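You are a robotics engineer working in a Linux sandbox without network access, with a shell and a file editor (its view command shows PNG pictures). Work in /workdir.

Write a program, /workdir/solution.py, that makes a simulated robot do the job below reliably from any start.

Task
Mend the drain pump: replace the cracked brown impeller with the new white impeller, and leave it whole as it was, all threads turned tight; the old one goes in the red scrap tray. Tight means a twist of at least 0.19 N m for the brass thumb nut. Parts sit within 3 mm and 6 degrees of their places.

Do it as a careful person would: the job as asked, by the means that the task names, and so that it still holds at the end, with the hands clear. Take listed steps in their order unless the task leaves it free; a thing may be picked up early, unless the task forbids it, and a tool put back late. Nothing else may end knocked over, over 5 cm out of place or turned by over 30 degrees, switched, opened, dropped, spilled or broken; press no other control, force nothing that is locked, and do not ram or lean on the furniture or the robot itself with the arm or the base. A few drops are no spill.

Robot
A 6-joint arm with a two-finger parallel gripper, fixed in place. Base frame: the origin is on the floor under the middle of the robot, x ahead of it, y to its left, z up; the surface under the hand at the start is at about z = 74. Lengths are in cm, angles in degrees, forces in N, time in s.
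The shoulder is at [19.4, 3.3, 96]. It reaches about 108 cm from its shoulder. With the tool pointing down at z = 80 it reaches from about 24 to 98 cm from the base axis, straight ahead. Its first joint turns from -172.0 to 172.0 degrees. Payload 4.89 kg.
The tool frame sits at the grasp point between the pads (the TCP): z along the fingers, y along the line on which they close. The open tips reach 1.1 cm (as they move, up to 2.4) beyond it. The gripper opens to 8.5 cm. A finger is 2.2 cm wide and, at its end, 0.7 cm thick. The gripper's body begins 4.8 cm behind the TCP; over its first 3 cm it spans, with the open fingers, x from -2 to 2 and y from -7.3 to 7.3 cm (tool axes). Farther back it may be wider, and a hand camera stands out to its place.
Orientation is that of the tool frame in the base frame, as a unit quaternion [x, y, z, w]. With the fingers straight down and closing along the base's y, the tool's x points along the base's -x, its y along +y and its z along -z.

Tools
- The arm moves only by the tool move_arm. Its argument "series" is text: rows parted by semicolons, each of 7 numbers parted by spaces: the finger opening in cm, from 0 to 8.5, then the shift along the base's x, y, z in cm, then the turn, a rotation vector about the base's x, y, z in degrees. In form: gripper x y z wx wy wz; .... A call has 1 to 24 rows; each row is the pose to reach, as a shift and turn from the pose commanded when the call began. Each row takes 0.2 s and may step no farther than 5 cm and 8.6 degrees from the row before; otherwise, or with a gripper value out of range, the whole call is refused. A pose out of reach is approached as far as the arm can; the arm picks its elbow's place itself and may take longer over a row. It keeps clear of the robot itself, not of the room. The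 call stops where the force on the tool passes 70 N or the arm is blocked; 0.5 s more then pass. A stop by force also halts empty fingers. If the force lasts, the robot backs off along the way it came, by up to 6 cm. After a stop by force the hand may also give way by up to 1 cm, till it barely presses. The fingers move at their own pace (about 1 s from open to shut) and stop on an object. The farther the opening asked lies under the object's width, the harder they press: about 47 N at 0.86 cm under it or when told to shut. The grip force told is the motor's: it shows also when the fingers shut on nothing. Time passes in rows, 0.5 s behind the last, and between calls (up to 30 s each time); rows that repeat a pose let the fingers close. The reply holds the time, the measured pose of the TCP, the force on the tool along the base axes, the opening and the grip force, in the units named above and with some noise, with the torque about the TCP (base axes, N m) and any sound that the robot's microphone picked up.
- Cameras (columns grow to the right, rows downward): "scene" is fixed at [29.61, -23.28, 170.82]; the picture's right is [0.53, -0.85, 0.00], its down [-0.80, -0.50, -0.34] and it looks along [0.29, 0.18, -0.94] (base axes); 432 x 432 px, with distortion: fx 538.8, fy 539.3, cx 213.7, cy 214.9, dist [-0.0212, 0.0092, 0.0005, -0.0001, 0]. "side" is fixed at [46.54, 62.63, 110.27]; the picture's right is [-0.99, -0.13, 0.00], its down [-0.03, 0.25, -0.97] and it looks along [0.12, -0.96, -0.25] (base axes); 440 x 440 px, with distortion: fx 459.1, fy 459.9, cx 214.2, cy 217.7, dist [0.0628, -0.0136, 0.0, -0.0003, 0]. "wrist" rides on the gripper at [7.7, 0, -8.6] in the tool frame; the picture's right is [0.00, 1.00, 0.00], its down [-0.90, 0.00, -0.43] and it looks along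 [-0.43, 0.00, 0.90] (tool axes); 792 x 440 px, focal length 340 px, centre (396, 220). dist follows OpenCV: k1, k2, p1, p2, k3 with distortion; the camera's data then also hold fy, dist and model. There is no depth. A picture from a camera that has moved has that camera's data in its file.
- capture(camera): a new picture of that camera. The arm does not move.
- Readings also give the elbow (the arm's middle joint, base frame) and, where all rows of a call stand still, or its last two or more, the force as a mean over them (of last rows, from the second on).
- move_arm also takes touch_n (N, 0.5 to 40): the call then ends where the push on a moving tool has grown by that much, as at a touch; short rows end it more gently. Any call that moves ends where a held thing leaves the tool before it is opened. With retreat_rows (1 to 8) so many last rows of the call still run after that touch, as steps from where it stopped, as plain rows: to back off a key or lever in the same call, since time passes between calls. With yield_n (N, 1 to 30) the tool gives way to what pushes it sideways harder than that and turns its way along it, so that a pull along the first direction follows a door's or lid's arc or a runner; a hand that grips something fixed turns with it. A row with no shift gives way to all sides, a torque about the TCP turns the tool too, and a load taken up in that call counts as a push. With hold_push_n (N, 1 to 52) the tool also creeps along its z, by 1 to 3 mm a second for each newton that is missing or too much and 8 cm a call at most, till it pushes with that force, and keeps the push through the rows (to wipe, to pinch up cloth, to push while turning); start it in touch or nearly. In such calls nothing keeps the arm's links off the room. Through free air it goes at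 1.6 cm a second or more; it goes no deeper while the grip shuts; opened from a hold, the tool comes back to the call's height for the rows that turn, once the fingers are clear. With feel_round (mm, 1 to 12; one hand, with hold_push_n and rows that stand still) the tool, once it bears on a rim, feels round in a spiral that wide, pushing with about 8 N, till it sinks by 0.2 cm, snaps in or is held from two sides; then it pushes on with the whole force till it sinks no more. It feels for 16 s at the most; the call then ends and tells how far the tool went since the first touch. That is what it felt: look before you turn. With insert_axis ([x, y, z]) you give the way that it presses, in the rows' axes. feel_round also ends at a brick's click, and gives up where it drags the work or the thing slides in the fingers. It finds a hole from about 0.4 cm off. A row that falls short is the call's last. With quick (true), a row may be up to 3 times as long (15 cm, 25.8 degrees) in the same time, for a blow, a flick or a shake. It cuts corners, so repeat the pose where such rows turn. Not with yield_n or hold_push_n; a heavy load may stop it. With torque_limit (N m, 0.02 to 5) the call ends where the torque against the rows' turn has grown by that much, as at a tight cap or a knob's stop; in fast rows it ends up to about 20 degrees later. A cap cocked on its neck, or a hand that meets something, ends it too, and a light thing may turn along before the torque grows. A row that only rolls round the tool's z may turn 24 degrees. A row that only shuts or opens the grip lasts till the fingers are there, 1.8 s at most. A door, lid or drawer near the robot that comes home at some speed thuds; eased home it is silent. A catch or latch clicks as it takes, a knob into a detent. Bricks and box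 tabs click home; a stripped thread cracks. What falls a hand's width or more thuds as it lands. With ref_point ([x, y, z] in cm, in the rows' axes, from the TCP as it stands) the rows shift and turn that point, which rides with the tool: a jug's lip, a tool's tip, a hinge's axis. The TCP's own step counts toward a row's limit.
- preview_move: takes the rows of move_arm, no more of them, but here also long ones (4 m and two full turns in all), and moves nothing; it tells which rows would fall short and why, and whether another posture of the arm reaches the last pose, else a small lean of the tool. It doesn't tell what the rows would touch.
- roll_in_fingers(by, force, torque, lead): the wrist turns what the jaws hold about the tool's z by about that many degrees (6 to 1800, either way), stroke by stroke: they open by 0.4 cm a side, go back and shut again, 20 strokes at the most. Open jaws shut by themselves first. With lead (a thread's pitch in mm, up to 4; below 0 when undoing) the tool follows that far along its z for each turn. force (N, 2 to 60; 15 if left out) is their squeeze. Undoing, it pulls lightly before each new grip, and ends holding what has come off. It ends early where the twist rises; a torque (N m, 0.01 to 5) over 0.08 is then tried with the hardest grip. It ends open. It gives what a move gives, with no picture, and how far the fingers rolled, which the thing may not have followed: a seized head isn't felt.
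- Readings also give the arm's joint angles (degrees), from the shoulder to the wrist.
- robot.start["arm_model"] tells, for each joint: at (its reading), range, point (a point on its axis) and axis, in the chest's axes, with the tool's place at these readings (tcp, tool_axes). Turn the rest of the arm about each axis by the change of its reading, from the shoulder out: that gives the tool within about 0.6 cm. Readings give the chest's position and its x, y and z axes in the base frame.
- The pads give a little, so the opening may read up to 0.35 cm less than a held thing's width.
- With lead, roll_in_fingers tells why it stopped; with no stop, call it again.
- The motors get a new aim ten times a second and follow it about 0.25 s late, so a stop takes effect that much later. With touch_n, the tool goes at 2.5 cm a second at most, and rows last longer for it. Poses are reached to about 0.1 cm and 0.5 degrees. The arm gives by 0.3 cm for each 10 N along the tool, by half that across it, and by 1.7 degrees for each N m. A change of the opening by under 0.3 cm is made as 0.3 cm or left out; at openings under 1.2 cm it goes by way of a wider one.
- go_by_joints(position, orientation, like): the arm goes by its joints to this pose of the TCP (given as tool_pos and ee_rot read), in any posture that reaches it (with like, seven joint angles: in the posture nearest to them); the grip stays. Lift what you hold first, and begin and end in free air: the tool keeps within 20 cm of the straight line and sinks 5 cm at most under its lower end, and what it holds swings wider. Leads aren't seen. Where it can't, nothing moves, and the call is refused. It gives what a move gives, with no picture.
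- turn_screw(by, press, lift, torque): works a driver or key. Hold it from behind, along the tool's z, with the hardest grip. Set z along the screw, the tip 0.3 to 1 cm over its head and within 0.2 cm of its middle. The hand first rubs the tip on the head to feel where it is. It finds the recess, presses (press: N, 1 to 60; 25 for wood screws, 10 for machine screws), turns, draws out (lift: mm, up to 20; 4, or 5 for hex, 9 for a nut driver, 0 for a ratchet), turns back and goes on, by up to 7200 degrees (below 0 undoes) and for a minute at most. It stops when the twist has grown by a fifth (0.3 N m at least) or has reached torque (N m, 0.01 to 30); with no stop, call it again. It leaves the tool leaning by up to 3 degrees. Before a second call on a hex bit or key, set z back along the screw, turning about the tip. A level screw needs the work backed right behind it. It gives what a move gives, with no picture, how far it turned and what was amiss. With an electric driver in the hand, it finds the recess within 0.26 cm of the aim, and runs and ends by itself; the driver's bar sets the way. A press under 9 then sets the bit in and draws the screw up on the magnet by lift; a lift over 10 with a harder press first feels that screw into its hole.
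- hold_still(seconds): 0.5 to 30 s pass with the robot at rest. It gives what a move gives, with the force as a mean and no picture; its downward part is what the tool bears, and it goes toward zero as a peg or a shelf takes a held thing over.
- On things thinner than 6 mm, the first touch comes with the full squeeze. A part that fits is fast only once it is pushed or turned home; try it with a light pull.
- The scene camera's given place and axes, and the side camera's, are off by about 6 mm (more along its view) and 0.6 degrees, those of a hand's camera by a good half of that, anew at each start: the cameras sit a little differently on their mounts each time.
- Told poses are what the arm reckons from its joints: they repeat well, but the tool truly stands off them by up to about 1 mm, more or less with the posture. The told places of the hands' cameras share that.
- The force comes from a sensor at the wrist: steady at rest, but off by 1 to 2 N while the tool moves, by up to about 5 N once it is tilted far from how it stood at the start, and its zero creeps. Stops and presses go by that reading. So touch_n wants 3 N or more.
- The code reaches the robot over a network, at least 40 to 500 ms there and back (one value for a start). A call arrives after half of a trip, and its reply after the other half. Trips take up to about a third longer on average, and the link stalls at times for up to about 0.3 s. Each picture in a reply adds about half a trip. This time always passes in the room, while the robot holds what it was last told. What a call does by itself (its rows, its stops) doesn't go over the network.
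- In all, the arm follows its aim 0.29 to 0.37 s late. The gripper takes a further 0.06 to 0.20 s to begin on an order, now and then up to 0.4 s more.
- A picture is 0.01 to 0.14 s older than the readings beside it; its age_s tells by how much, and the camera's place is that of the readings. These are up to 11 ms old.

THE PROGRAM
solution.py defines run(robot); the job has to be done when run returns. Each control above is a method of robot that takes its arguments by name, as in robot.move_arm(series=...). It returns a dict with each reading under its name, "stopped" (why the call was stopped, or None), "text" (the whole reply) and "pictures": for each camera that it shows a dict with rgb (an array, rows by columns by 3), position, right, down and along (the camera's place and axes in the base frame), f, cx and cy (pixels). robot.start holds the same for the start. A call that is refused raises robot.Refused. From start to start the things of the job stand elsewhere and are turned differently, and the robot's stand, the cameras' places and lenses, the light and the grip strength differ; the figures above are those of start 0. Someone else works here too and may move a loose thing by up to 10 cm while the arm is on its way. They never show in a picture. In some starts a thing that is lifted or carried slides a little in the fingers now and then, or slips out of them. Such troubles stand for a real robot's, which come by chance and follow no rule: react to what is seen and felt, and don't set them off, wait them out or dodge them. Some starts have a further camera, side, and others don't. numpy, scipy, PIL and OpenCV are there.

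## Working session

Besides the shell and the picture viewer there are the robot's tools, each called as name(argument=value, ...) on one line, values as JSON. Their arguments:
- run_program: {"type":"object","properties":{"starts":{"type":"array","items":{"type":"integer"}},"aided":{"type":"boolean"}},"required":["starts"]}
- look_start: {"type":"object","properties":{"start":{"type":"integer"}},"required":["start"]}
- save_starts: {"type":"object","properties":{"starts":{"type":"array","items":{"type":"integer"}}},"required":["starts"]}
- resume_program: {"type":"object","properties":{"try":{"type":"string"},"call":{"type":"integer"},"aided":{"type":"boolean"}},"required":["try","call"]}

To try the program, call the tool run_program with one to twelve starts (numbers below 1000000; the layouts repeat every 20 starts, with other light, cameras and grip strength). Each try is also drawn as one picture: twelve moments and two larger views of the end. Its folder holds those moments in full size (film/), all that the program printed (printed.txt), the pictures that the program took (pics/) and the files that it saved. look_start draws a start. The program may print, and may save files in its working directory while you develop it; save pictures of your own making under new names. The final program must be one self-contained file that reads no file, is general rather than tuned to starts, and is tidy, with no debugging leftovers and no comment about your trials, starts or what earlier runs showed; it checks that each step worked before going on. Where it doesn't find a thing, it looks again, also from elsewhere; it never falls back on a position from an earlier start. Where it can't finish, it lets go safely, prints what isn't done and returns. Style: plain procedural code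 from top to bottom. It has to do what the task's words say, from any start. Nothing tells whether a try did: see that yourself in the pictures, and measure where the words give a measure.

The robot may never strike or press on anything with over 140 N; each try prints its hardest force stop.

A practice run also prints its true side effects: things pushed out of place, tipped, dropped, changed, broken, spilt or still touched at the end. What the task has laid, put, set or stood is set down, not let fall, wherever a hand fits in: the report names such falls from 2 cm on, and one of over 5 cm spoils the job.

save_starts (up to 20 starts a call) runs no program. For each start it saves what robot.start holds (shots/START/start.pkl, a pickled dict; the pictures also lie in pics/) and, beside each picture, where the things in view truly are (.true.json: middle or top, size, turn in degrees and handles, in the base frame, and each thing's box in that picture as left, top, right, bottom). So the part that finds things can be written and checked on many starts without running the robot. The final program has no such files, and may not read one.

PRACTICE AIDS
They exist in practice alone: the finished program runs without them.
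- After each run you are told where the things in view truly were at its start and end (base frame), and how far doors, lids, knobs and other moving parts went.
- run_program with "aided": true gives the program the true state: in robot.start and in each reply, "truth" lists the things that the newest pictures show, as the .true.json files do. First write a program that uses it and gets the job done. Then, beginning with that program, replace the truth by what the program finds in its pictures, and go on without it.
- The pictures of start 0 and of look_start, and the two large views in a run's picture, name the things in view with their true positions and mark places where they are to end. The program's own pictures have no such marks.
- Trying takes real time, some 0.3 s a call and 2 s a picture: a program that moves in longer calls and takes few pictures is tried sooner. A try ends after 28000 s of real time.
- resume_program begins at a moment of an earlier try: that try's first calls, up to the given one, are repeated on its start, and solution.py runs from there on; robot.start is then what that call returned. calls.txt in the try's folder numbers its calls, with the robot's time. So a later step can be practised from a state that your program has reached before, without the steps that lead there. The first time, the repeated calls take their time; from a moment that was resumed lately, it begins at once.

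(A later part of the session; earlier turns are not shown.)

```bash
cd /workdir/runs; grep -H -E 'MOVED|LOST|GIVEUP|STOP|SOUND|not seen' 007_*/printed.txt | sed 's/007_start//; s/.printed.txt//' | cut -c1-150; grep -h NEWKEY 007_*/printed.txt | grep -v 'stopped in' | sort | uniq -c | cut -c1-200; grep -h '^BREAK ' 007_*/printed.txt
python3 - <<'E'
import glob,re,numpy as np
for f in sorted(glob.glob('007_*/printed.txt')):
    ref=None
    for l in open(f):
        m=re.match(r'INHAND (\S+) (\S+) \[(.*?)\] tilt (\d+) yaw (\S+) gap (\S+)',l)
        if not m: continue
        d=np.array(m[3].split(),float)
        if m[1].startswith('grip') or m[1]=='off': ref=d;ry=int(m[5])
        if np.abs(d-ref).max()>.25 or int(m[4])>2 or abs(int(m[5])-ry)>3: print(f[9:11],l.strip()[7:100],'ref',ref,ry)
E
```

```text
1:MOVED near nut [33.6 27.9 74.8] [40.2 23.1 74.8] 781.5
1:MOVED far nut [40.2 23.1 74.8] [41.5 22.1 74.8] 785.0
13:MOVED near hous [54.13160388 27.21679502 77.4       ] [49.61679502 24.73160388 77.4       ] 415.3
6:STOP lift t 427.4 [43.52, 23.62, 93.0] F [1.2, 0.7, -0.9] M [-0.12, 0.17, 0.01] gap 1.48 0.0 j6 -30.4 stopped in row 7: the held thing left the tool
6:LOST hous [{'name': 'grey pump housing', 'centre': [48.2, 30.4, 77.4], 'size': [11.4, 13.5, 6.8], 'yaw': 50.0, 'tilt': 0, 'foot_top_z': [74.0, 80.8]
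6:STOP lift t 445.9 [47.75, 30.86, 90.63] F [1.2, -0.1, -0.1] M [0.01, 0.16, -0.01] gap 1.48 0.1 j6 -118.2 stopped in row 6: the held thing left the t
6:LOST hous [{'name': 'grey pump housing', 'centre': [46.8, 31.2, 77.4], 'size': [11.4, 13.5, 6.8], 'yaw': 56.0, 'tilt': 0, 'foot_top_z': [74.0, 80.8]
6:STOP lift t 794.9 [33.56, 27.93, 87.48] F [0.6, 0.1, 0.1] M [0.0, 0.06, -0.01] gap 1.6 0.0 j6 -19.9 stopped in row 6: the held thing left the tool; 
6:LOST nut [{'name': 'brass thumb nut', 'centre': [67.6, 25.2, 84.8], 'size': [2.6, 2.6, 1.6], 'yaw': 72.0, 'tilt': 0, 'foot_top_z': [84.0, 85.6]}, {'
7:MOVED near hous [40.12426407 34.32426407 77.4       ] [33.80919902 28.23881222 77.4       ] 450.9
7:STOP lift t 464.4 [33.84, 28.26, 91.47] F [0.0, -0.2, -0.1] M [0.03, 0.01, -0.05] gap 1.47 0.1 j6 -21.1 stopped in row 7: the held thing left the to
7:LOST hous [{'name': 'grey pump housing', 'centre': [37.0, 33.7, 77.4], 'size': [11.4, 13.5, 6.8], 'yaw': 60.0, 'tilt': 0, 'foot_top_z': [74.0, 80.8]
      1 NEWKEY heard thud
      1 NEWKEY joints allow a turn about the tool's z of [100.0, -240.0]
      1 NEWKEY joints allow a turn about the tool's z of [110.0, -230.0]
      3 NEWKEY joints allow a turn about the tool's z of [120.0, -220.0]
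      1 NEWKEY joints allow a turn about the tool's z of [140.0, -200.0]
      1 NEWKEY joints allow a turn about the tool's z of [170.0, -170.0]
      1 NEWKEY joints allow a turn about the tool's z of [190.0, -150.0]
      2 NEWKEY joints allow a turn about the tool's z of [210.0, -140.0]
      1 NEWKEY joints allow a turn about the tool's z of [220.0, -130.0]
      1 NEWKEY joints allow a turn about the tool's z of [80.0, -270.0]
      1 NEWKEY mean force [-0.15, 0.37, 0.65]
      1 NEWKEY mean force [-0.21, -0.32, 0.51]
      1 NEWKEY mean force [-0.4, 2.47, 0.88]
      1 NEWKEY mean force [-0.45, 0.22, 0.42]
      1 NEWKEY mean force [-0.5, 1.53, 0.45]
      1 NEWKEY mean force [-0.83, 0.97, 0.74]
      1 NEWKEY mean force [-1.02, 1.21, 0.33]
      1 NEWKEY mean force [-1.03, 1.41, 0.56]
      1 NEWKEY mean force [0.75, 2.02, 0.6]
      1 NEWKEY mean force [0.84, 0.91, 0.42]
      1 NEWKEY mean force [1.85, 1.84, 0.4]
      1 NEWKEY mean force [3.27, -0.03, 1.22]
BREAK [-0.12, -0.08, -0.06, -0.03, -0.05, -0.03, -0.01, -0.02]
BREAK [-0.06, -0.04, -0.06, -0.06, -0.01, -0.01, 0.0, -0.02]
BREAK [-0.1, -0.08, -0.05, -0.04, -0.01, 0.0, -0.03, -0.03]
BREAK [-0.04, -0.02, -0.06, -0.05, -0.05, -0.02, -0.02, -0.02]
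BREAK [-0.11, -0.05, -0.04, -0.04, -0.02, 0.0, -0.01, -0.01]
BREAK [-0.13, -0.04, -0.05, -0.06, -0.04, -0.04, -0.03, -0.03]
BREAK [-0.12, -0.07, -0.06, -0.07, -0.07, -0.04, -0.03, -0.03]
BREAK [-0.12, -0.03, -0.04, -0.02, 0.01, -0.01, 0.0, -0.01]
BREAK [-0.13, -0.08, -0.08, -0.03, -0.05, -0.04, -0.04, -0.03]
BREAK [-0.08, -0.04, -0.06, -0.03, -0.03, -0.01, 0.0, -0.01]
BREAK [-0.1, -0.07, -0.09, -0.05, -0.05, -0.03, -0.05, -0.03]
BREAK [-0.12, -0.08, -0.06, -0.05, -0.02, -0.01, -0.02, -0.02]
1/ lowered_white 381.5 [-0.01  0.08  4.89] tilt 0 yaw -125 gap 1.18 [64.0, 21.6, 83.4] ref [0.05 0.01 4.37] -126
1/ set_white 384.6 [0.05 0.02 4.84] tilt 1 yaw -125 gap 1.18 [64.0, 21.6, 79.9] ref [0.05 0.01 4.37] -126
1/ lift_strai 401.4 [0.05 0.02 2.2 ] tilt 0 yaw -85 gap 5.24 [53.3, 32.2, 87.7] ref [-0.   -0.03  2.29] -90
1/ carried_strai 403.6 [0.01 0.03 2.24] tilt 1 yaw -86 gap 5.24 [64.0, 21.6, 87.8] ref [-0.   -0.03  2.29] -90
1/ lowered_strai 405.4 [-0.03 -0.01  2.22] tilt 0 yaw -85 gap 5.24 [64.0, 21.6, 85.4] ref [-0.   -0.03  2.29] -90
1/ set_strai 408.6 [0.02 0.02 2.24] tilt 0 yaw -85 gap 5.24 [64.0, 21.6, 81.7] ref [-0.   -0.03  2.29] -90
13 carried_strai 400.9 [ 0.07 -0.03  1.96] tilt 0 yaw -84 gap 5.24 [74.6, 25.0, 88.0] ref [ 0.   -0.01  2.17] -90
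13 lowered_strai 402.7 [0.01 0.07 1.98] tilt 0 yaw -84 gap 5.24 [74.6, 25.2, 85.7] ref [ 0.   -0.01  2.17] -90
13 set_strai 405.9 [0.01 0.01 2.02] tilt 0 yaw -84 gap 5.24 [74.6, 25.1, 81.7] ref [ 0.   -0.01  2.17] -90
16 grip_crack 306.7 [-0.03  0.02  4.43] tilt 3 yaw -90 gap 1.2 [74.7, 18.0, 79.9] ref [-0.03  0.02  4.43] -90
6/ lift_hous 427.4 [-7.96  1.78 15.51] tilt 1 yaw -7 gap 1.48 [48.2, 30.1, 77.5] ref [-0.05 -0.03  3.37] -90
6/ lift_hous 445.9 [-1.54  0.42 13.23] tilt 0 yaw -84 gap 1.48 [46.8, 31.2, 77.4] ref [0.13 0.   3.44] -90
6/ carried_nut 497.2 [ 0.01 -0.06  2.09] tilt 0 yaw -68 gap 2.4 [67.6, 25.1, 87.4] ref [0.01 0.05 1.78] -68
6/ lowered_nut 498.8 [ 0.05 -0.09  2.14] tilt 0 yaw -67 gap 2.4 [67.6, 25.1, 86.3] ref [0.01 0.05 1.78] -68
6/ lift_nut 794.9 [ 0.45 -0.06 12.68] tilt 0 yaw -51 gap 1.6 [33.3, 27.6, 74.8] ref [-0.05 -0.04  1.87] -67
7/ lift_hous 464.4 [-5.96  2.04 14.08] tilt 0 yaw 13 gap 1.47 [37.0, 33.7, 77.4] ref [ 0.09 -0.03  3.49] -90
```

```bash
cd /workdir/runs; python3 - <<'E'
import glob,re,numpy as np
for f in sorted(glob.glob('007_*/printed.txt')):
    k=0;last=''
    for l in open(f):
        if l.startswith('do'): last=l.split()[0]+' j6='+re.search(r'j6 (\S+)',l)[1]+' gf'+re.search(r'gap \S+ (\S+)',l)[1]
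        if l.startswith('TIGHT'):
            m=eval(l[6:])
            if max(x[0][0] for x in m)>.13 or k==0: print(f[9:11],k,last,' '.join('%d'%(x[0][0]*100) for x in m))
            k+=1
E
grep -n -A16 'on stud' 007_start16/printed.txt | head -18 | cut -c1-170; grep -h -E '^set (hous|strai|white)' 007_*/printed.txt | awk '{print $2,$7}' | tr -d ']' | awk '$2>83' | sort | awk '{a[$1]=a[$1]" "$2} END{for(k in a) print k,a[k]}'
```

```text
1/ 0 do6 j6=24.4 gf17.8 10 10 13 16 17 21 14 15 19 20 22 20 21 21 26 28 28 36 34 33 39 33 43 37 41
10 0 do6 j6=25.3 gf30.6 16 14 15 17 19 21 27 30 30 28 38 32 39 37 35 41 48
10 1 do6 j6=-98.2 gf34.6 5 10 5 9 5 4 4 6 6 4 1 -3 -8 6 8 9 11 14 14 12 13 15 15 15 19 23 21 18 20 23
10 2 do6 j6=-71.8 gf30.9 7 8 8 9 9 8 13 10 12 12 8 13 13 11 14 15 27 27 19 31 26 36 36 26 43 34 47 48 40 42
11 0 do6 j6=22.3 gf36.2 9 10 8 7 4 7 7 7 7 6 7 10 26 26 21 23 23 22 24 27 28 31 31 31 46
12 0 do6 j6=22.8 gf20.3 11 12 11 13 12 16 15 18 18 19 18 22 27 26 32 35 37 43 39 47
12 1 do6 j6=-24.8 gf20.4 9 9 10 9 8 10 10 9 10 10 11 10 11 13 13 14 19 15 16 16 19 19 18 20 23 20 20 22 23 23
12 2 do6 j6=-128.6 gf20.6 8 13 7 10 12 10 12 14 10 12 9 12 14 12 12 15 15 10 15 16 18 16 15 18 18 24 25 22 21 22
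13 0 do6 j6=23.0 gf20.6 11 9 15 18 18 18 26 24 25 26 24 28 31 28 33 43 40 39 46
13 1 do6 j6=-137.8 gf20.5 8 9 8 9 9 7 11 10 10 9 12 11 14 10 15 15 10 13 14 10 13 18 20 17 18 19 24 24 23 25
13 2 do6 j6=-78.0 gf21.5 10 12 12 12 14 15 14 14 12 12 11 7 16 11 14 13 13 17 15 15 12 19 15 23 15 23 16 26 31 18
14 0 do6 j6=41.8 gf41.8 14 13 15 11 13 16 18 21 26 30 27 28 28 30 28 30 31 30 33 31 39 39 45
15 0 do6 j6=12.8 gf20.3 8 12 14 23 23 35 40
15 1 do6 j6=-9.3 gf20.2 8 12 13 12 15 16 19 20 20 22 37
15 2 do6 j6=4.2 gf20.5 17 16 11 19 27 28 38
16 0 do9 j6=165.3 gf0.6 2 6 7 5 3 4 7 6 6 5 6 7 5 4 6 6 4 4 3 4 5 7 1 7 3 5 6 6 4 5
16 1 do6 j6=78.8 gf39.7 6 12 15 28 28 28 24 28 28 27 25 22 19 18 14 10 3 -2 10 21 30 45
16 2 do6 j6=0.9 gf43.0 9 9 10 13 13 12 7 10 11 12 15 19 13 21 23 28 27 40
3/ 0 do6 j6=48.9 gf25.9 16 20 22 22 22 23 21 21 24 37 36 33 47
6/ 0 do6 j6=15.5 gf20.4 14 18 20 18 25 24 28 31 32 37 40 39 53
6/ 1 do6 j6=-35.7 gf20.6 8 6 12 16 11 12 9 11 15 18 16 16 13 20 19 19 28 28 28 30 31 39
6/ 2 do6 j6=-14.4 gf17.3 10 17 18 23 21 22 42 50 54 51 46 62 70 56 51 52 47 43 38 31 25 21 13 -18 -5 15 44 71 63 61
7/ 0 do6 j6=9.1 gf32.3 5 11 7 8 1 -5 12 11 17 11 16 20 22 23 25 26 28 28 34 28 32 35 36 40 44 42 47 42 46
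7/ 1 do6 j6=-137.2 gf32.8 7 5 5 5 8 7 8 5 8 9 10 9 4 5 -6 5 9 10 10 14 14 11 13 12 14 15 20 12 21 21
7/ 2 do6 j6=-101.3 gf37.2 8 7 10 3 5 4 6 7 3 6 10 8 5 5 3 8 9 10 11 10 11 11 15 10 24 19 23 7 21 7
8/ 0 do7 j6=10.3 gf20.2 14 13 13 15 16 21 26 27 27 28 32 44 37 33 34 40 37 39 43
95:on stud t 394.7 [78.2, 21.57, 87.48] F [0.5, -0.1, 1.0] M [-0.01, 0.04, 0.0] gap 2.39 43.1 j6 -165.2 stopped in row 1: the force on the tool changed by as much as was 
96-do0 t 399.7 [78.2, 21.6, 87.47] F [-0.5, 0.3, 3.8] M [-0.09, 0.04, 0.03] gap 2.39 42.9 j6 165.2 
97-{'name': 'brass thumb nut', 'centre': [78.2, 21.5, 85.6], 'size': [2.6, 2.6, 1.6], 'yaw': 44.0, 'tilt': 0, 'foot_top_z': [84.8, 86.5]}
98-do1 t 409.6 [78.22, 21.58, 87.02] F [0.1, 2.0, 1.0] M [-0.05, 0.02, 0.02] gap 2.39 39.6 j6 165.0 
99-do2 t 419.0 [78.14, 21.69, 87.06] F [-0.5, 2.8, 3.5] M [0.02, -0.02, 0.02] gap 2.39 43.2 j6 165.4 
100-do3 t 428.2 [78.15, 21.54, 86.8] F [0.0, -0.1, 0.1] M [0.03, 0.0, 0.02] gap 2.39 43.2 j6 164.8 
101-do4 t 437.6 [78.26, 21.62, 86.69] F [0.0, 0.0, 0.4] M [0.0, 0.0, 0.01] gap 1.6 0.1 j6 165.3 
102-do5 t 446.7 [78.18, 21.66, 86.73] F [-0.4, 0.6, 0.5] M [-0.1, -0.04, 0.01] gap 1.6 0.1 j6 165.1 
103-do6 t 457.8 [78.19, 21.63, 86.52] F [0.1, 0.0, 0.7] M [0.0, 0.04, 0.02] gap 1.6 0.1 j6 165.1 
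104-do7 t 468.6 [78.19, 21.59, 86.5] F [-0.2, 0.3, 0.6] M [-0.04, 0.0, 0.03] gap 1.6 0.0 j6 165.2 
105-do8 t 479.6 [78.26, 21.59, 86.43] F [1.2, 0.4, 3.3] M [-0.11, 0.03, 0.03] gap 1.6 0.1 j6 165.4 
106-do9 t 491.8 [78.21, 21.66, 86.42] F [0.9, 0.4, 5.8] M [-0.06, 0.0, 0.05] gap 1.63 0.6 j6 165.3 
107-TIGHT [([0.02, 0.02], 1.63), ([0.06, 0.05], 1.63), ([0.07, 0.08], 1.63), ([0.05, 0.05], 1.63), ([0.03, 0.02], 1.63), ([0.04, 0.04], 1.63), ([0.07, 0.07], 1.63), ([0.0
108-INHAND grip_nut 567.1 [ 0.02 -0.08  1.88] tilt 0 yaw -113 gap 2.39 [48.5, 28.4, 74.8]
109-INHAND lift_nut 569.4 [ 0.02 -0.08  1.87] tilt 0 yaw -113 gap 2.39 [48.4, 28.4, 87.6]
110-INHAND carried_nut 571.5 [-0.04 -0.08  1.89] tilt 0 yaw -113 gap 2.39 [69.9, 19.7, 87.6]
111-INHAND lowered_nut 572.5 [ 0.02 -0.11  1.91] tilt 0 yaw -113 gap 2.39 [69.9, 19.7, 86.5]
112:on stud t 578.8 [69.8, 19.77, 87.53] F [0.6, 0.3, 0.4] M [-0.01, 0.02, 0.01] gap 2.39 43.3 j6 -165.2 stopped in row 1: the force on the tool changed by as much as was
strai  83.72 83.86 83.86 83.87 83.9 83.91 83.91 83.92 83.93 83.94 83.96 83.98
white  84.25 84.25 84.25 84.27 84.28 84.29 84.29 84.3 84.3 84.74 87.27 87.29
hous  86.74 86.78 86.78 86.8 86.82 86.84 86.84 86.85 86.85 86.85 86.88 88.39
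```

```bash
cd /workdir/runs; python3 - <<'E'
import glob,re,numpy as np,pickle
for d in sorted(glob.glob('007_*')):
    st=sorted(glob.glob(d+'/*_started.pkl')); ti=sorted(glob.glob(d+'/*_tight.pkl'))
    T=[eval(l[6:]) for l in open(d+'/printed.txt') if l.startswith('TIGHT')]
    o=''
    for k,(a,b) in enumerate(zip(st,ti)):
        A=pickle.load(open(a,'rb'));B=pickle.load(open(b,'rb'))
        f=lambda X:min([t for t in X['truth'] if 'nut' in t['name']],key=lambda t:np.linalg.norm(np.array(t['centre'])-A['r']['tool_pos']))
        a,b=f(A),f(B)
        o+=' | %4d z%.1f/%.1f M%.2f n%2d'%((a['yaw']-b['yaw']+180)%360-180-30,a['centre'][2],b['centre'][2],T[k][-1][0][0],len(T[k]))
    print(d[9:].ljust(2),o)
E
cd 007_start16; python3 - <<'E'
import pickle,glob,cv2,numpy as np
fs=sorted(glob.glob('*_started.pkl'))+sorted(glob.glob('*_off.pkl'))[:1]
fs+=sorted(glob.glob('../007_start6/*lost.pkl'))[:0]
ims=[cv2.resize(pickle.load(open(f,'rb'))['pic']['rgb'][170:350,300:490],None,fx=2.5,fy=2.5,interpolation=cv2.INTER_CUBIC) for f in fs]
cv2.imwrite('/tmp/a.png',np.hstack(ims)[:,:,::-1])
E
```

```text
1   |   82 z85.3/84.8 M0.41 n25 | -152 z85.3/84.9 M0.06 n30 |   49 z85.3/84.9 M0.05 n30
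10  |   60 z85.3/84.8 M0.48 n17 |  -65 z85.3/84.8 M0.23 n30 |    0 z85.3/84.8 M0.42 n30
11  |   80 z85.3/84.8 M0.46 n25 |   66 z85.3/85.0 M0.06 n30 |   69 z85.3/84.9 M0.07 n30
12  |   65 z85.3/84.8 M0.47 n20 |   19 z85.3/84.8 M0.23 n30 |  -55 z85.3/84.8 M0.22 n30
13  |   61 z85.3/84.8 M0.46 n19 |  -93 z85.3/84.8 M0.25 n30 |  -49 z85.3/84.8 M0.18 n30
14  |   92 z85.3/84.8 M0.45 n23 |  -52 z85.3/85.0 M0.04 n30 |   77 z85.3/84.9 M0.03 n30
15  |   17 z85.3/84.8 M0.40 n 7 |  -22 z85.3/84.8 M0.37 n11 |    7 z85.3/84.8 M0.38 n 7
16  |  -63 z85.6/74.8 M0.05 n30 |   54 z85.3/84.8 M0.45 n22 |   38 z85.3/84.8 M0.40 n18
3   |   69 z85.3/84.8 M0.47 n13 |   82 z85.3/85.0 M0.01 n30 |  106 z85.3/84.9 M0.05 n30
6   |   37 z85.3/84.8 M0.53 n13 |  -14 z85.3/84.8 M0.39 n22 |   16 z85.3/84.8 M0.61 n30
7   |   62 z85.3/84.8 M0.46 n29 | -104 z85.3/84.8 M0.21 n30 |  -28 z85.3/84.8 M0.07 n30
8   |  -86 z85.3/84.8 M0.43 n19 |  -18 z85.3/84.9 M0.05 n30 | -197 z85.3/84.8 M0.07 n30
```

View /tmp/a.png

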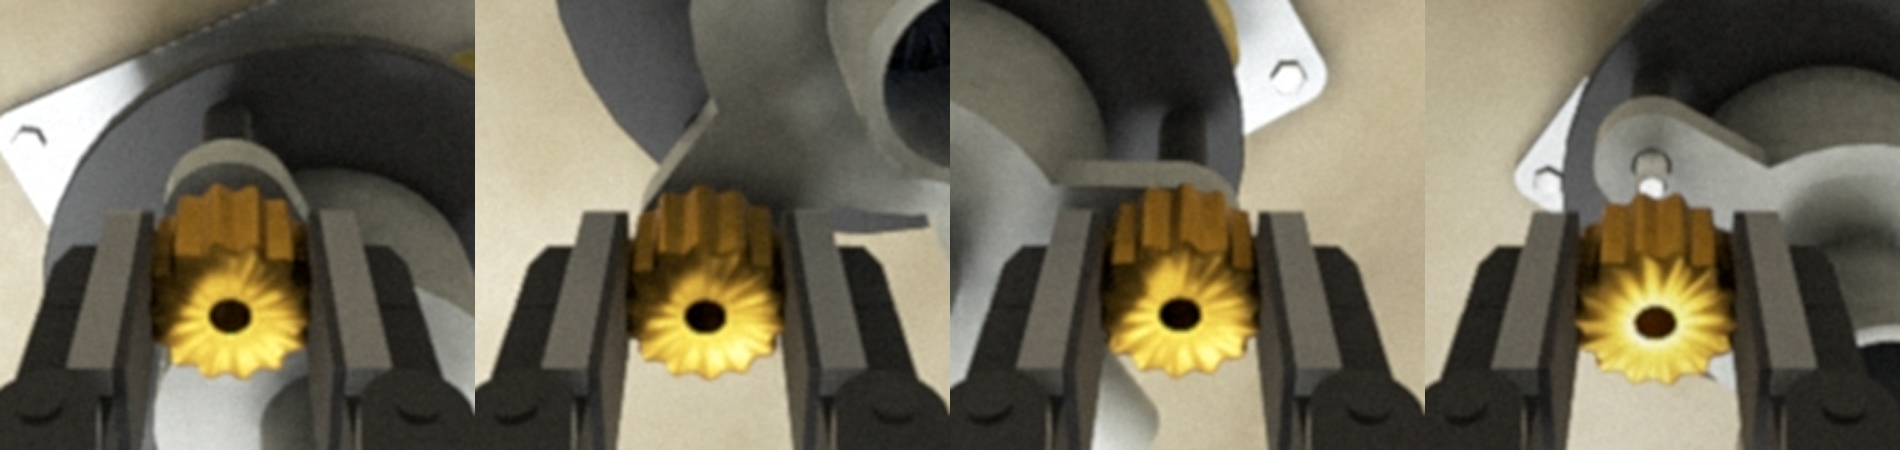

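```bash
cd /workdir; cat > dev/ds.py <<'E'
import pickle,glob,cv2,numpy as np
def load(f):
    d=pickle.load(open(f,'rb')); d['f']=f; return d
def files(start,pat,run='007'): return sorted(glob.glob(f'/workdir/runs/{run}_start{start}/*_{pat}.pkl'))
STARTS=[1,3,6,7,8,10,11,12,13,14,15,16]
def mont(ims,cols,sc=1,out='/tmp/a.png'):
    ims=[cv2.resize(np.ascontiguousarray(i),None,fx=sc,fy=sc,interpolation=cv2.INTER_CUBIC if sc>1 else cv2.INTER_AREA) if sc!=1 else i for i in ims]
    ims=[np.dstack([i]*3) if i.ndim==2 else i for i in ims]
    H=max(i.shape[0] for i in ims); W=max(i.shape[1] for i in ims)
    ims=[np.pad(i,((0,H-i.shape[0]),(0,W-i.shape[1]),(0,0))) for i in ims]
    while len(ims)%cols: ims.append(np.zeros_like(ims[0]))
    cv2.imwrite(out,np.vstack([np.hstack(ims[r:r+cols]) for r in range(0,len(ims),cols)])[:,:,::-1])
E
cd dev; python3 - <<'E'
from ds import *
ims=[]
for s in STARTS:
    ims.append(load(files(s,'empty')[0])['pic']['rgb'])
mont(ims,3,.75)
for s in STARTS:
    o=[]
    for n in ('c0','cal','empty','far_white','grip_hous','far_nut'):
        im=load(files(s,n)[0])['pic']['rgb'].reshape(-1,3).astype(float); im=im[im.sum(1)>240]
        m=np.median(im,0); o.append('%3d %.2f %.2f'%(m[1],np.log(m[0]/m[1]),np.log(m[2]/m[1])))
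    print(s,' | '.join(o))
E
```

```text
1 164 0.09 -0.17 | 167 0.09 -0.18 | 165 0.09 -0.18 | 154 0.10 -0.18 | 153 0.10 -0.18 | 183 0.08 -0.13
3 169 0.07 -0.22 | 151 0.09 -0.22 | 162 0.08 -0.23 | 165 0.08 -0.22 | 150 0.09 -0.22 | 189 0.05 -0.20
6 167 0.12 -0.25 | 168 0.14 -0.25 | 155 0.13 -0.25 | 150 0.14 -0.27 | 167 0.13 -0.25 | 187 0.10 -0.25
7 200 0.10 -0.28 | 181 0.11 -0.30 | 171 0.12 -0.30 | 194 0.11 -0.30 | 190 0.11 -0.28 | 208 0.09 -0.26
8 163 0.10 -0.27 | 144 0.12 -0.27 | 145 0.12 -0.27 | 144 0.13 -0.28 | 146 0.13 -0.27 | 162 0.09 -0.27
10 166 0.07 -0.21 | 187 0.09 -0.21 | 176 0.09 -0.20 | 172 0.09 -0.22 | 173 0.08 -0.20 | 194 0.06 -0.19
11 176 0.10 -0.22 | 187 0.12 -0.22 | 168 0.11 -0.23 | 174 0.12 -0.24 | 186 0.11 -0.22 | 194 0.09 -0.19
12 176 0.08 -0.19 | 172 0.09 -0.20 | 169 0.10 -0.20 | 183 0.09 -0.21 | 156 0.10 -0.21 | 201 0.07 -0.17
13 170 0.11 -0.21 | 157 0.11 -0.23 | 173 0.11 -0.23 | 170 0.11 -0.22 | 177 0.11 -0.22 | 163 0.09 -0.17
14 165 0.13 -0.27 | 155 0.15 -0.27 | 150 0.15 -0.27 | 154 0.14 -0.27 | 157 0.16 -0.25 | 167 0.12 -0.26
15 176 0.08 -0.17 | 166 0.10 -0.17 | 173 0.09 -0.18 | 165 0.09 -0.19 | 154 0.10 -0.17 | 179 0.06 -0.17
16 187 0.06 -0.19 | 185 0.07 -0.20 | 170 0.07 -0.20 | 186 0.05 -0.19 | 174 0.07 -0.20 | 188 0.05 -0.17
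```

View /tmp/a.png

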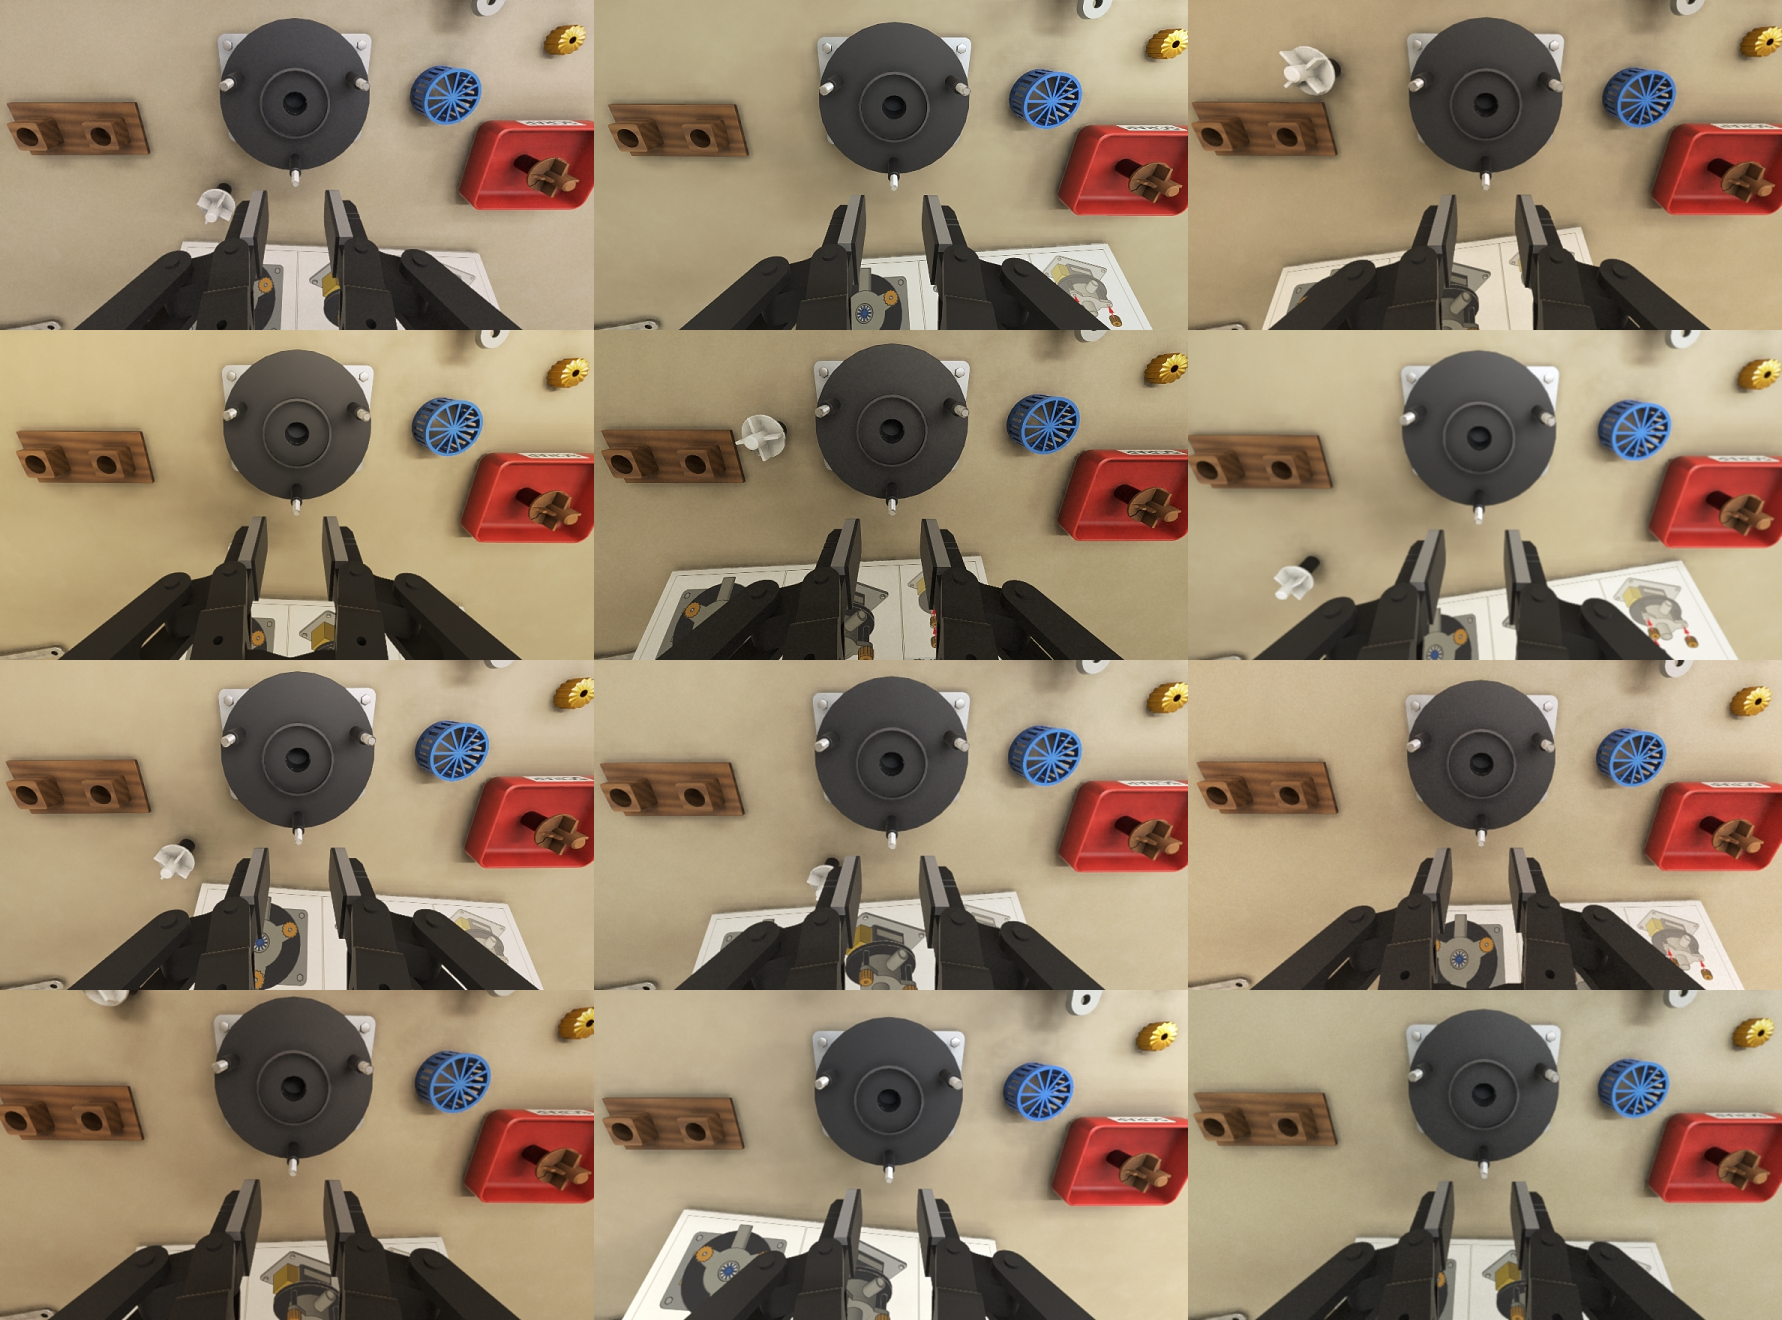

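```bash
cd /workdir; ls; ls dev; cat dev/base2.py; cat dev/e5.py; cat dev/ds.py; nproc; free -g
```

```text
dev
mont.py
pics
runs
shots
solution.py
start0
base.py
base2.py
ds.py
e1.py
e2.py
e3.py
e4.py
e5.py
mm.py
import numpy as np, cv2, pickle
from scipy.spatial.transform import Rotation as Rot
DOWN = Rot.from_quat([0,1,0,0])
S = {}
def wrap(a): return (a+180)%360-180
def aim(h,lean=0): return Rot.from_euler('ZY',[h,-lean],degrees=True)*DOWN
def here(): return np.array(S['r']['tool_pos'],float)
def attitude(): return Rot.from_quat(S['r']['ee_rot'])
def azimuth(p):
    x,y=p[0]-6,p[1]
    return np.degrees(np.arctan2(y,x)-np.arcsin(13.3/np.hypot(x,y)))
def heading_now():
    y=attitude().apply([0,1,0]); h=np.degrees(np.arctan2(y[1],y[0]))-90
    j=S['r']['joint angles']; near=j[0]-j[6]
    return near+wrap(h-near)
def send(rs,**kw):
    S['r']=S['robot'].move_arm(series='; '.join('%.2f %.3f %.3f %.3f %.3f %.3f %.3f'%tuple(r) for r in rs),**kw)
    S['g']=rs[-1][0]
    for k in S['r']:
        if k not in S['keys']: S['keys'].add(k); print('NEWKEY',k,S['r'][k] if k!='truth' else '')
        elif 'sound' in k or 'hear' in k: print('SOUND',S['r']['time'],S['r'][k])
    return S['r']
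def spin(by,dz=0,g=None,per=23.9,shift=(0,0),**kw):
    g=S['g'] if g is None else g
    n=int(np.ceil(abs(by)/per)); d=np.array([*shift,dz])
    return send([[g,0,0,0,0,0,0]]*(g!=S['g'])+[[g,*(d*(i+1)/n),0,0,by*(i+1)/n] for i in range(n)],**kw)
def grip(g): return send([[g,0,0,0,0,0,0]])
def go(p,h=None,lean=0,g=None,step=4.0,**kw):
    p=np.array(p,float); g=S['g'] if g is None else g
    if h is None: h=heading_now()
    h=azimuth(p)+wrap(h-azimuth(p))
    spare=np.linalg.norm(p-here())/step*8+16
    dh=h-heading_now()
    if abs(dh)>spare+40:
        j6=S['r']['joint angles'][6]
        spin(np.clip(dh,j6-170,j6+170))
    p0,h0=here(),heading_now()
    R0=attitude(); tilt0=Rot.from_euler('z',-h0,degrees=True)*R0
    w=(aim(0,lean)*tilt0.inv()).as_rotvec(degrees=True)
    n=max(1,int(np.ceil(max(np.linalg.norm(p-p0)/step,np.hypot(np.linalg.norm(w),h-h0)/8))))
    pose=lambda f:(p0+f*(p-p0),Rot.from_euler('z',h0+f*(h-h0),degrees=True)*Rot.from_rotvec(f*w,degrees=True)*tilt0)
    for k in range(0,n,24):
        a,A=pose(k/n); rs=[]
        for i in range(k,min(n,k+24)):
            b,B=pose((i+1)/n); rs.append([g,*(b-a),*(B*A.inv()).as_rotvec(degrees=True)])
        if send(rs,**kw)['stopped']: break
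    return S['r']
def settle(p,h,lean=0):
    for i in range(3):
        if np.linalg.norm(here()-p)<.04 and (aim(h,lean)*attitude().inv()).magnitude()<.005: break
        go(p,h,lean)
def snap(name,cam='wrist'):
    r=S['robot'].capture(camera=cam)
    pic=r['pictures'][cam]; S['n']+=1
    pickle.dump(dict(pic=pic,r={k:v for k,v in S['r'].items() if k not in('pictures','truth')},truth=r.get('truth')),open('%03d_%s.pkl'%(S['n'],name),'wb'))
    S['truth']=r.get('truth')
    return pic
def sh(tag):
    r=S['r']; print(tag,'t',r['time'],r['tool_pos'],'F',r['force'],'M',r['moment'],'gap',r['finger_gap'],r['gripper_force'],'j6',r['joint angles'][-1],(r['stopped'] or '')[:70])
def init(robot):
    S.update(robot=robot,r=robot.start,g=8.5,n=0,keys=set(robot.start),truth=robot.start.get('truth'))
def tr(key): return [t for t in S['truth'] if key in t['name']]
def near(key,p):
    o=tr(key)
    return min(o,key=lambda t:np.linalg.norm(np.array(t['centre'])-p)) if o else None
def axis_of(t):
    a=np.radians(t['yaw']); return np.array(t['centre'])+(np.array([-np.sin(a),np.cos(a),0])*.6 if 'hous' in t['name'] else 0)
def inhand(key,tag):
    snap(tag); t=near(key,here())
    if t is None: print('INHAND',tag,'not seen'); return False
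    d=attitude().inv().apply(axis_of(t)-here())
    print('INHAND',tag,S['r']['time'],d.round(2),'tilt',t['tilt'],'yaw',round(wrap(t['yaw']-heading_now())),'gap',S['r']['finger_gap'],t['centre'])
    return np.linalg.norm(d)<6 and S['r']['gripper_force']>3
G={'nut':(4.5,1.6,1.85),'hous':(5,1.5,3.4),'strai':(6.8,5.0,2.2),'white':(3,0,4.5),'crack':(3,0,4.5)}
def pick(key,p,h):
    op,shut,up=G[key]; p=np.array(p,float)
    for i in range(4):
        go([*here()[:2],max(here()[2],p[2]+up+10,91)],g=op)
        go([*p[:2],here()[2]],h); snap('far_'+key); t=near(key,p)
        if t is None or t['tilt']>8: print('GIVEUP',key,t); raise StopIteration
        q=axis_of(t)
        if np.linalg.norm(q[:2]-p[:2])>.5: print('MOVED far',key,p,q,S['r']['time'])
        p=q
        if key=='hous': h=t['yaw']+90
        go(p+[0,0,up+4.5],h); snap('near_'+key); q=axis_of(near(key,p))
        if np.linalg.norm(q-p)>.5: print('MOVED near',key,p,q,S['r']['time']); p=q; continue
        go(p+[0,0,up],h,step=1.5); snap('at_'+key); q=axis_of(near(key,p))
        if np.linalg.norm(q-p)>.5: print('MOVED at',key,p,q,S['r']['time']); p=q; continue
        grip(shut); inhand(key,'grip_'+key); return
    raise StopIteration
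def carry(key,to,h,zs):
    for i in range(3):
        go([*here()[:2],zs],step=2)
        if S['r']['stopped']: sh('STOP lift')
        ok=inhand(key,'lift_'+key)
        if ok:
            go([*to[:2],zs],h)
            if S['r']['stopped']: sh('STOP carry')
            ok=inhand(key,'carried_'+key)
        if ok:
            go([to[0],to[1],to[2]],h,step=2)
            if S['r']['stopped']: sh('STOP lower')
            ok=inhand(key,'lowered_'+key)
        if ok: return
        send([[S['g'],0,0,0,0,0,0]]*5); go([*here()[:2],100]); snap('lost'); snap('lost','scene'); print('LOST',key,tr(key))
        t=near(key,here()-[0,0,20]); pick(key,axis_of(t),h)
def down(key,dz):
    go(here()-[0,0,dz],touch_n=4); sh('set '+key); inhand(key,'set_'+key); grip(G[key][0]); go([*here()[:2],91]); snap('left_'+key); print('   left',near(key,here()-[0,0,12]))
def moments(n=3):
    o=[S['r']['moment'][2]]
    for i in range(n-1): o.append(send([[S['g'],0,0,0,0,0,0]])['moment'][2])
    return o
def run(robot):
    try: job(robot)
    except StopIteration: print('ended early')
def job(robot):
    init(robot)
    h=tr('grey')[0]; psi=h['yaw']; th=psi+90
    Rz=Rot.from_euler('z',psi,degrees=True).as_matrix()[:2,:2]
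    c=axis_of(h)[:2]
    P=lambda x,y: c+Rz@[x,y]
    nuts=[P(0,5.1),P(-4.62,-2.155),P(4.62,-2.155)]
    nt=np.array([t['centre'][:2] for t in tr('nut')])
    if len(nt)==3: c=c+0.75*(nt.mean(0)-np.mean(nuts,0)); nuts=[P(0,5.1),P(-4.62,-2.155),P(4.62,-2.155)]
    w=np.array(tr('white')[0]['centre']); mode=int(round(here()[0]*100))%4; print('mode',mode)
    park=[P(-26,-5),P(-26,-11),P(-26,-17)]; hp=P(-16,-13); sp=P(-15,0)
    go([*here()[:2],108]); go([*c,108],th); snap('c0'); snap('c0','scene')
    for z,a,f in [(93,0,3),(93,110,3),(93,-110,3),(100,-60,-3),(100,60,7)]:
        go([*(c+f*np.array([np.cos(np.radians(th+a)),np.sin(np.radians(th+a))])),z],th+a); snap('cal')
    for k in range(3):
        go([*nuts[k],91],th,g=3.5); spin(S['r']['joint angles'][-1]-165)
        go([*nuts[k],86.65],step=1.5); f0=S['r']['force'][2]
        for i in range(12):
            if i==0:
                grip(1.6); m=[]
                if k==0:
                    for j in range(8): m.append(spin(3)['moment'][2])
                    print('BREAK',m)
                else: spin(24,per=8)
                spin(306,0.085+0.3)
            else: spin(330,0.092+0.3,g=1.6)
            sh('undo%d'%i)
            if i>4 and S['r']['force'][2]>f0-3: break
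            d=np.array([*nuts[k],86.65+.092*(i+1)])-here()
            spin(-330,-0.3,g=3.4)
        go([*nuts[k],89.5]); inhand('nut','off')
        carry('nut',[*park[k],77.6],th,89.5); down('nut',1.5)
    pick('hous',[*c,83.4],th); carry('hous',[*hp,81.8],th,93); down('hous',1.5)
    pick('strai',[*c,81.7],th); carry('strai',[*sp,78.9],th,90); down('strai',1.5)
    pick('crack',[*c,79.85],th); carry('crack',[*P(-27,8),82.9],th,93.5); down('crack',1.6)
    go([*P(0,3),93],th); snap('empty')
    pick('white',w,th); carry('white',[*c,88.3],th,93.5); down('white',4.5)
    pick('strai',[*sp,75.7],th); carry('strai',[*c,87.6],th,90); down('strai',4.2)
    pick('hous',[*hp,77.4],th); carry('hous',[*c,90.8],th,93); down('hous',4.5)
    for k in range(3):
        pick('nut',[*park[k],74.8],th); carry('nut',[*nuts[k],88.4],th,89.5)
        spin(S['r']['joint angles'][-1]+165); settle([*nuts[k],88.4],heading_now()); go([*nuts[k],86.9],touch_n=4); sh('on stud')
        spin(-330,-0.092,hold_push_n=5,torque_limit=.1); sh('do0'); snap('started'); print(near('nut',here()))
        for i in range(1,10):
            spin(330,0,g=3.4); go([*nuts[k],87.2-.092*i])
            spin(-330,-0.092,g=2.25 if mode%2 else 1.6,torque_limit=.1,per=23.9 if i<6 else 14.4); sh('do%d'%i)
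            if S['r']['stopped']: break
        grip(3.4)
        j6=S['r']['joint angles'][-1]
        if j6>60: spin(90)
        grip(1.6); m=[]
        for i in range(30):
            spin(-3); mm=moments(2); m.append((mm,S['r']['finger_gap']))
            if np.mean(mm)>(.3 if k<2 or mode<2 else 1.5): break
        print('TIGHT',m)
        if k==1:
            grip(3.4); grip(1.6); print('BREAK2',[spin(3)['moment'][2] for j in range(10)])
        grip(3.4); go([*nuts[k],91]); snap('tight')
    go([*c,100],th); snap('end')
import pickle,glob,cv2,numpy as np
def load(f):
    d=pickle.load(open(f,'rb')); d['f']=f; return d
def files(start,pat,run='007'): return sorted(glob.glob(f'/workdir/runs/{run}_start{start}/*_{pat}.pkl'))
STARTS=[1,3,6,7,8,10,11,12,13,14,15,16]
def mont(ims,cols,sc=1,out='/tmp/a.png'):
    ims=[cv2.resize(np.ascontiguousarray(i),None,fx=sc,fy=sc,interpolation=cv2.INTER_CUBIC if sc>1 else cv2.INTER_AREA) if sc!=1 else i for i in ims]
    ims=[np.dstack([i]*3) if i.ndim==2 else i for i in ims]
    H=max(i.shape[0] for i in ims); W=max(i.shape[1] for i in ims)
    ims=[np.pad(i,((0,H-i.shape[0]),(0,W-i.shape[1]),(0,0))) for i in ims]
    while len(ims)%cols: ims.append(np.zeros_like(ims[0]))
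    cv2.imwrite(out,np.vstack([np.hstack(ims[r:r+cols]) for r in range(0,len(ims),cols)])[:,:,::-1])
2
               total        used        free      shared  buff/cache   available
Mem:               3           0           3           0           0           3
Swap:              0           0           0
```

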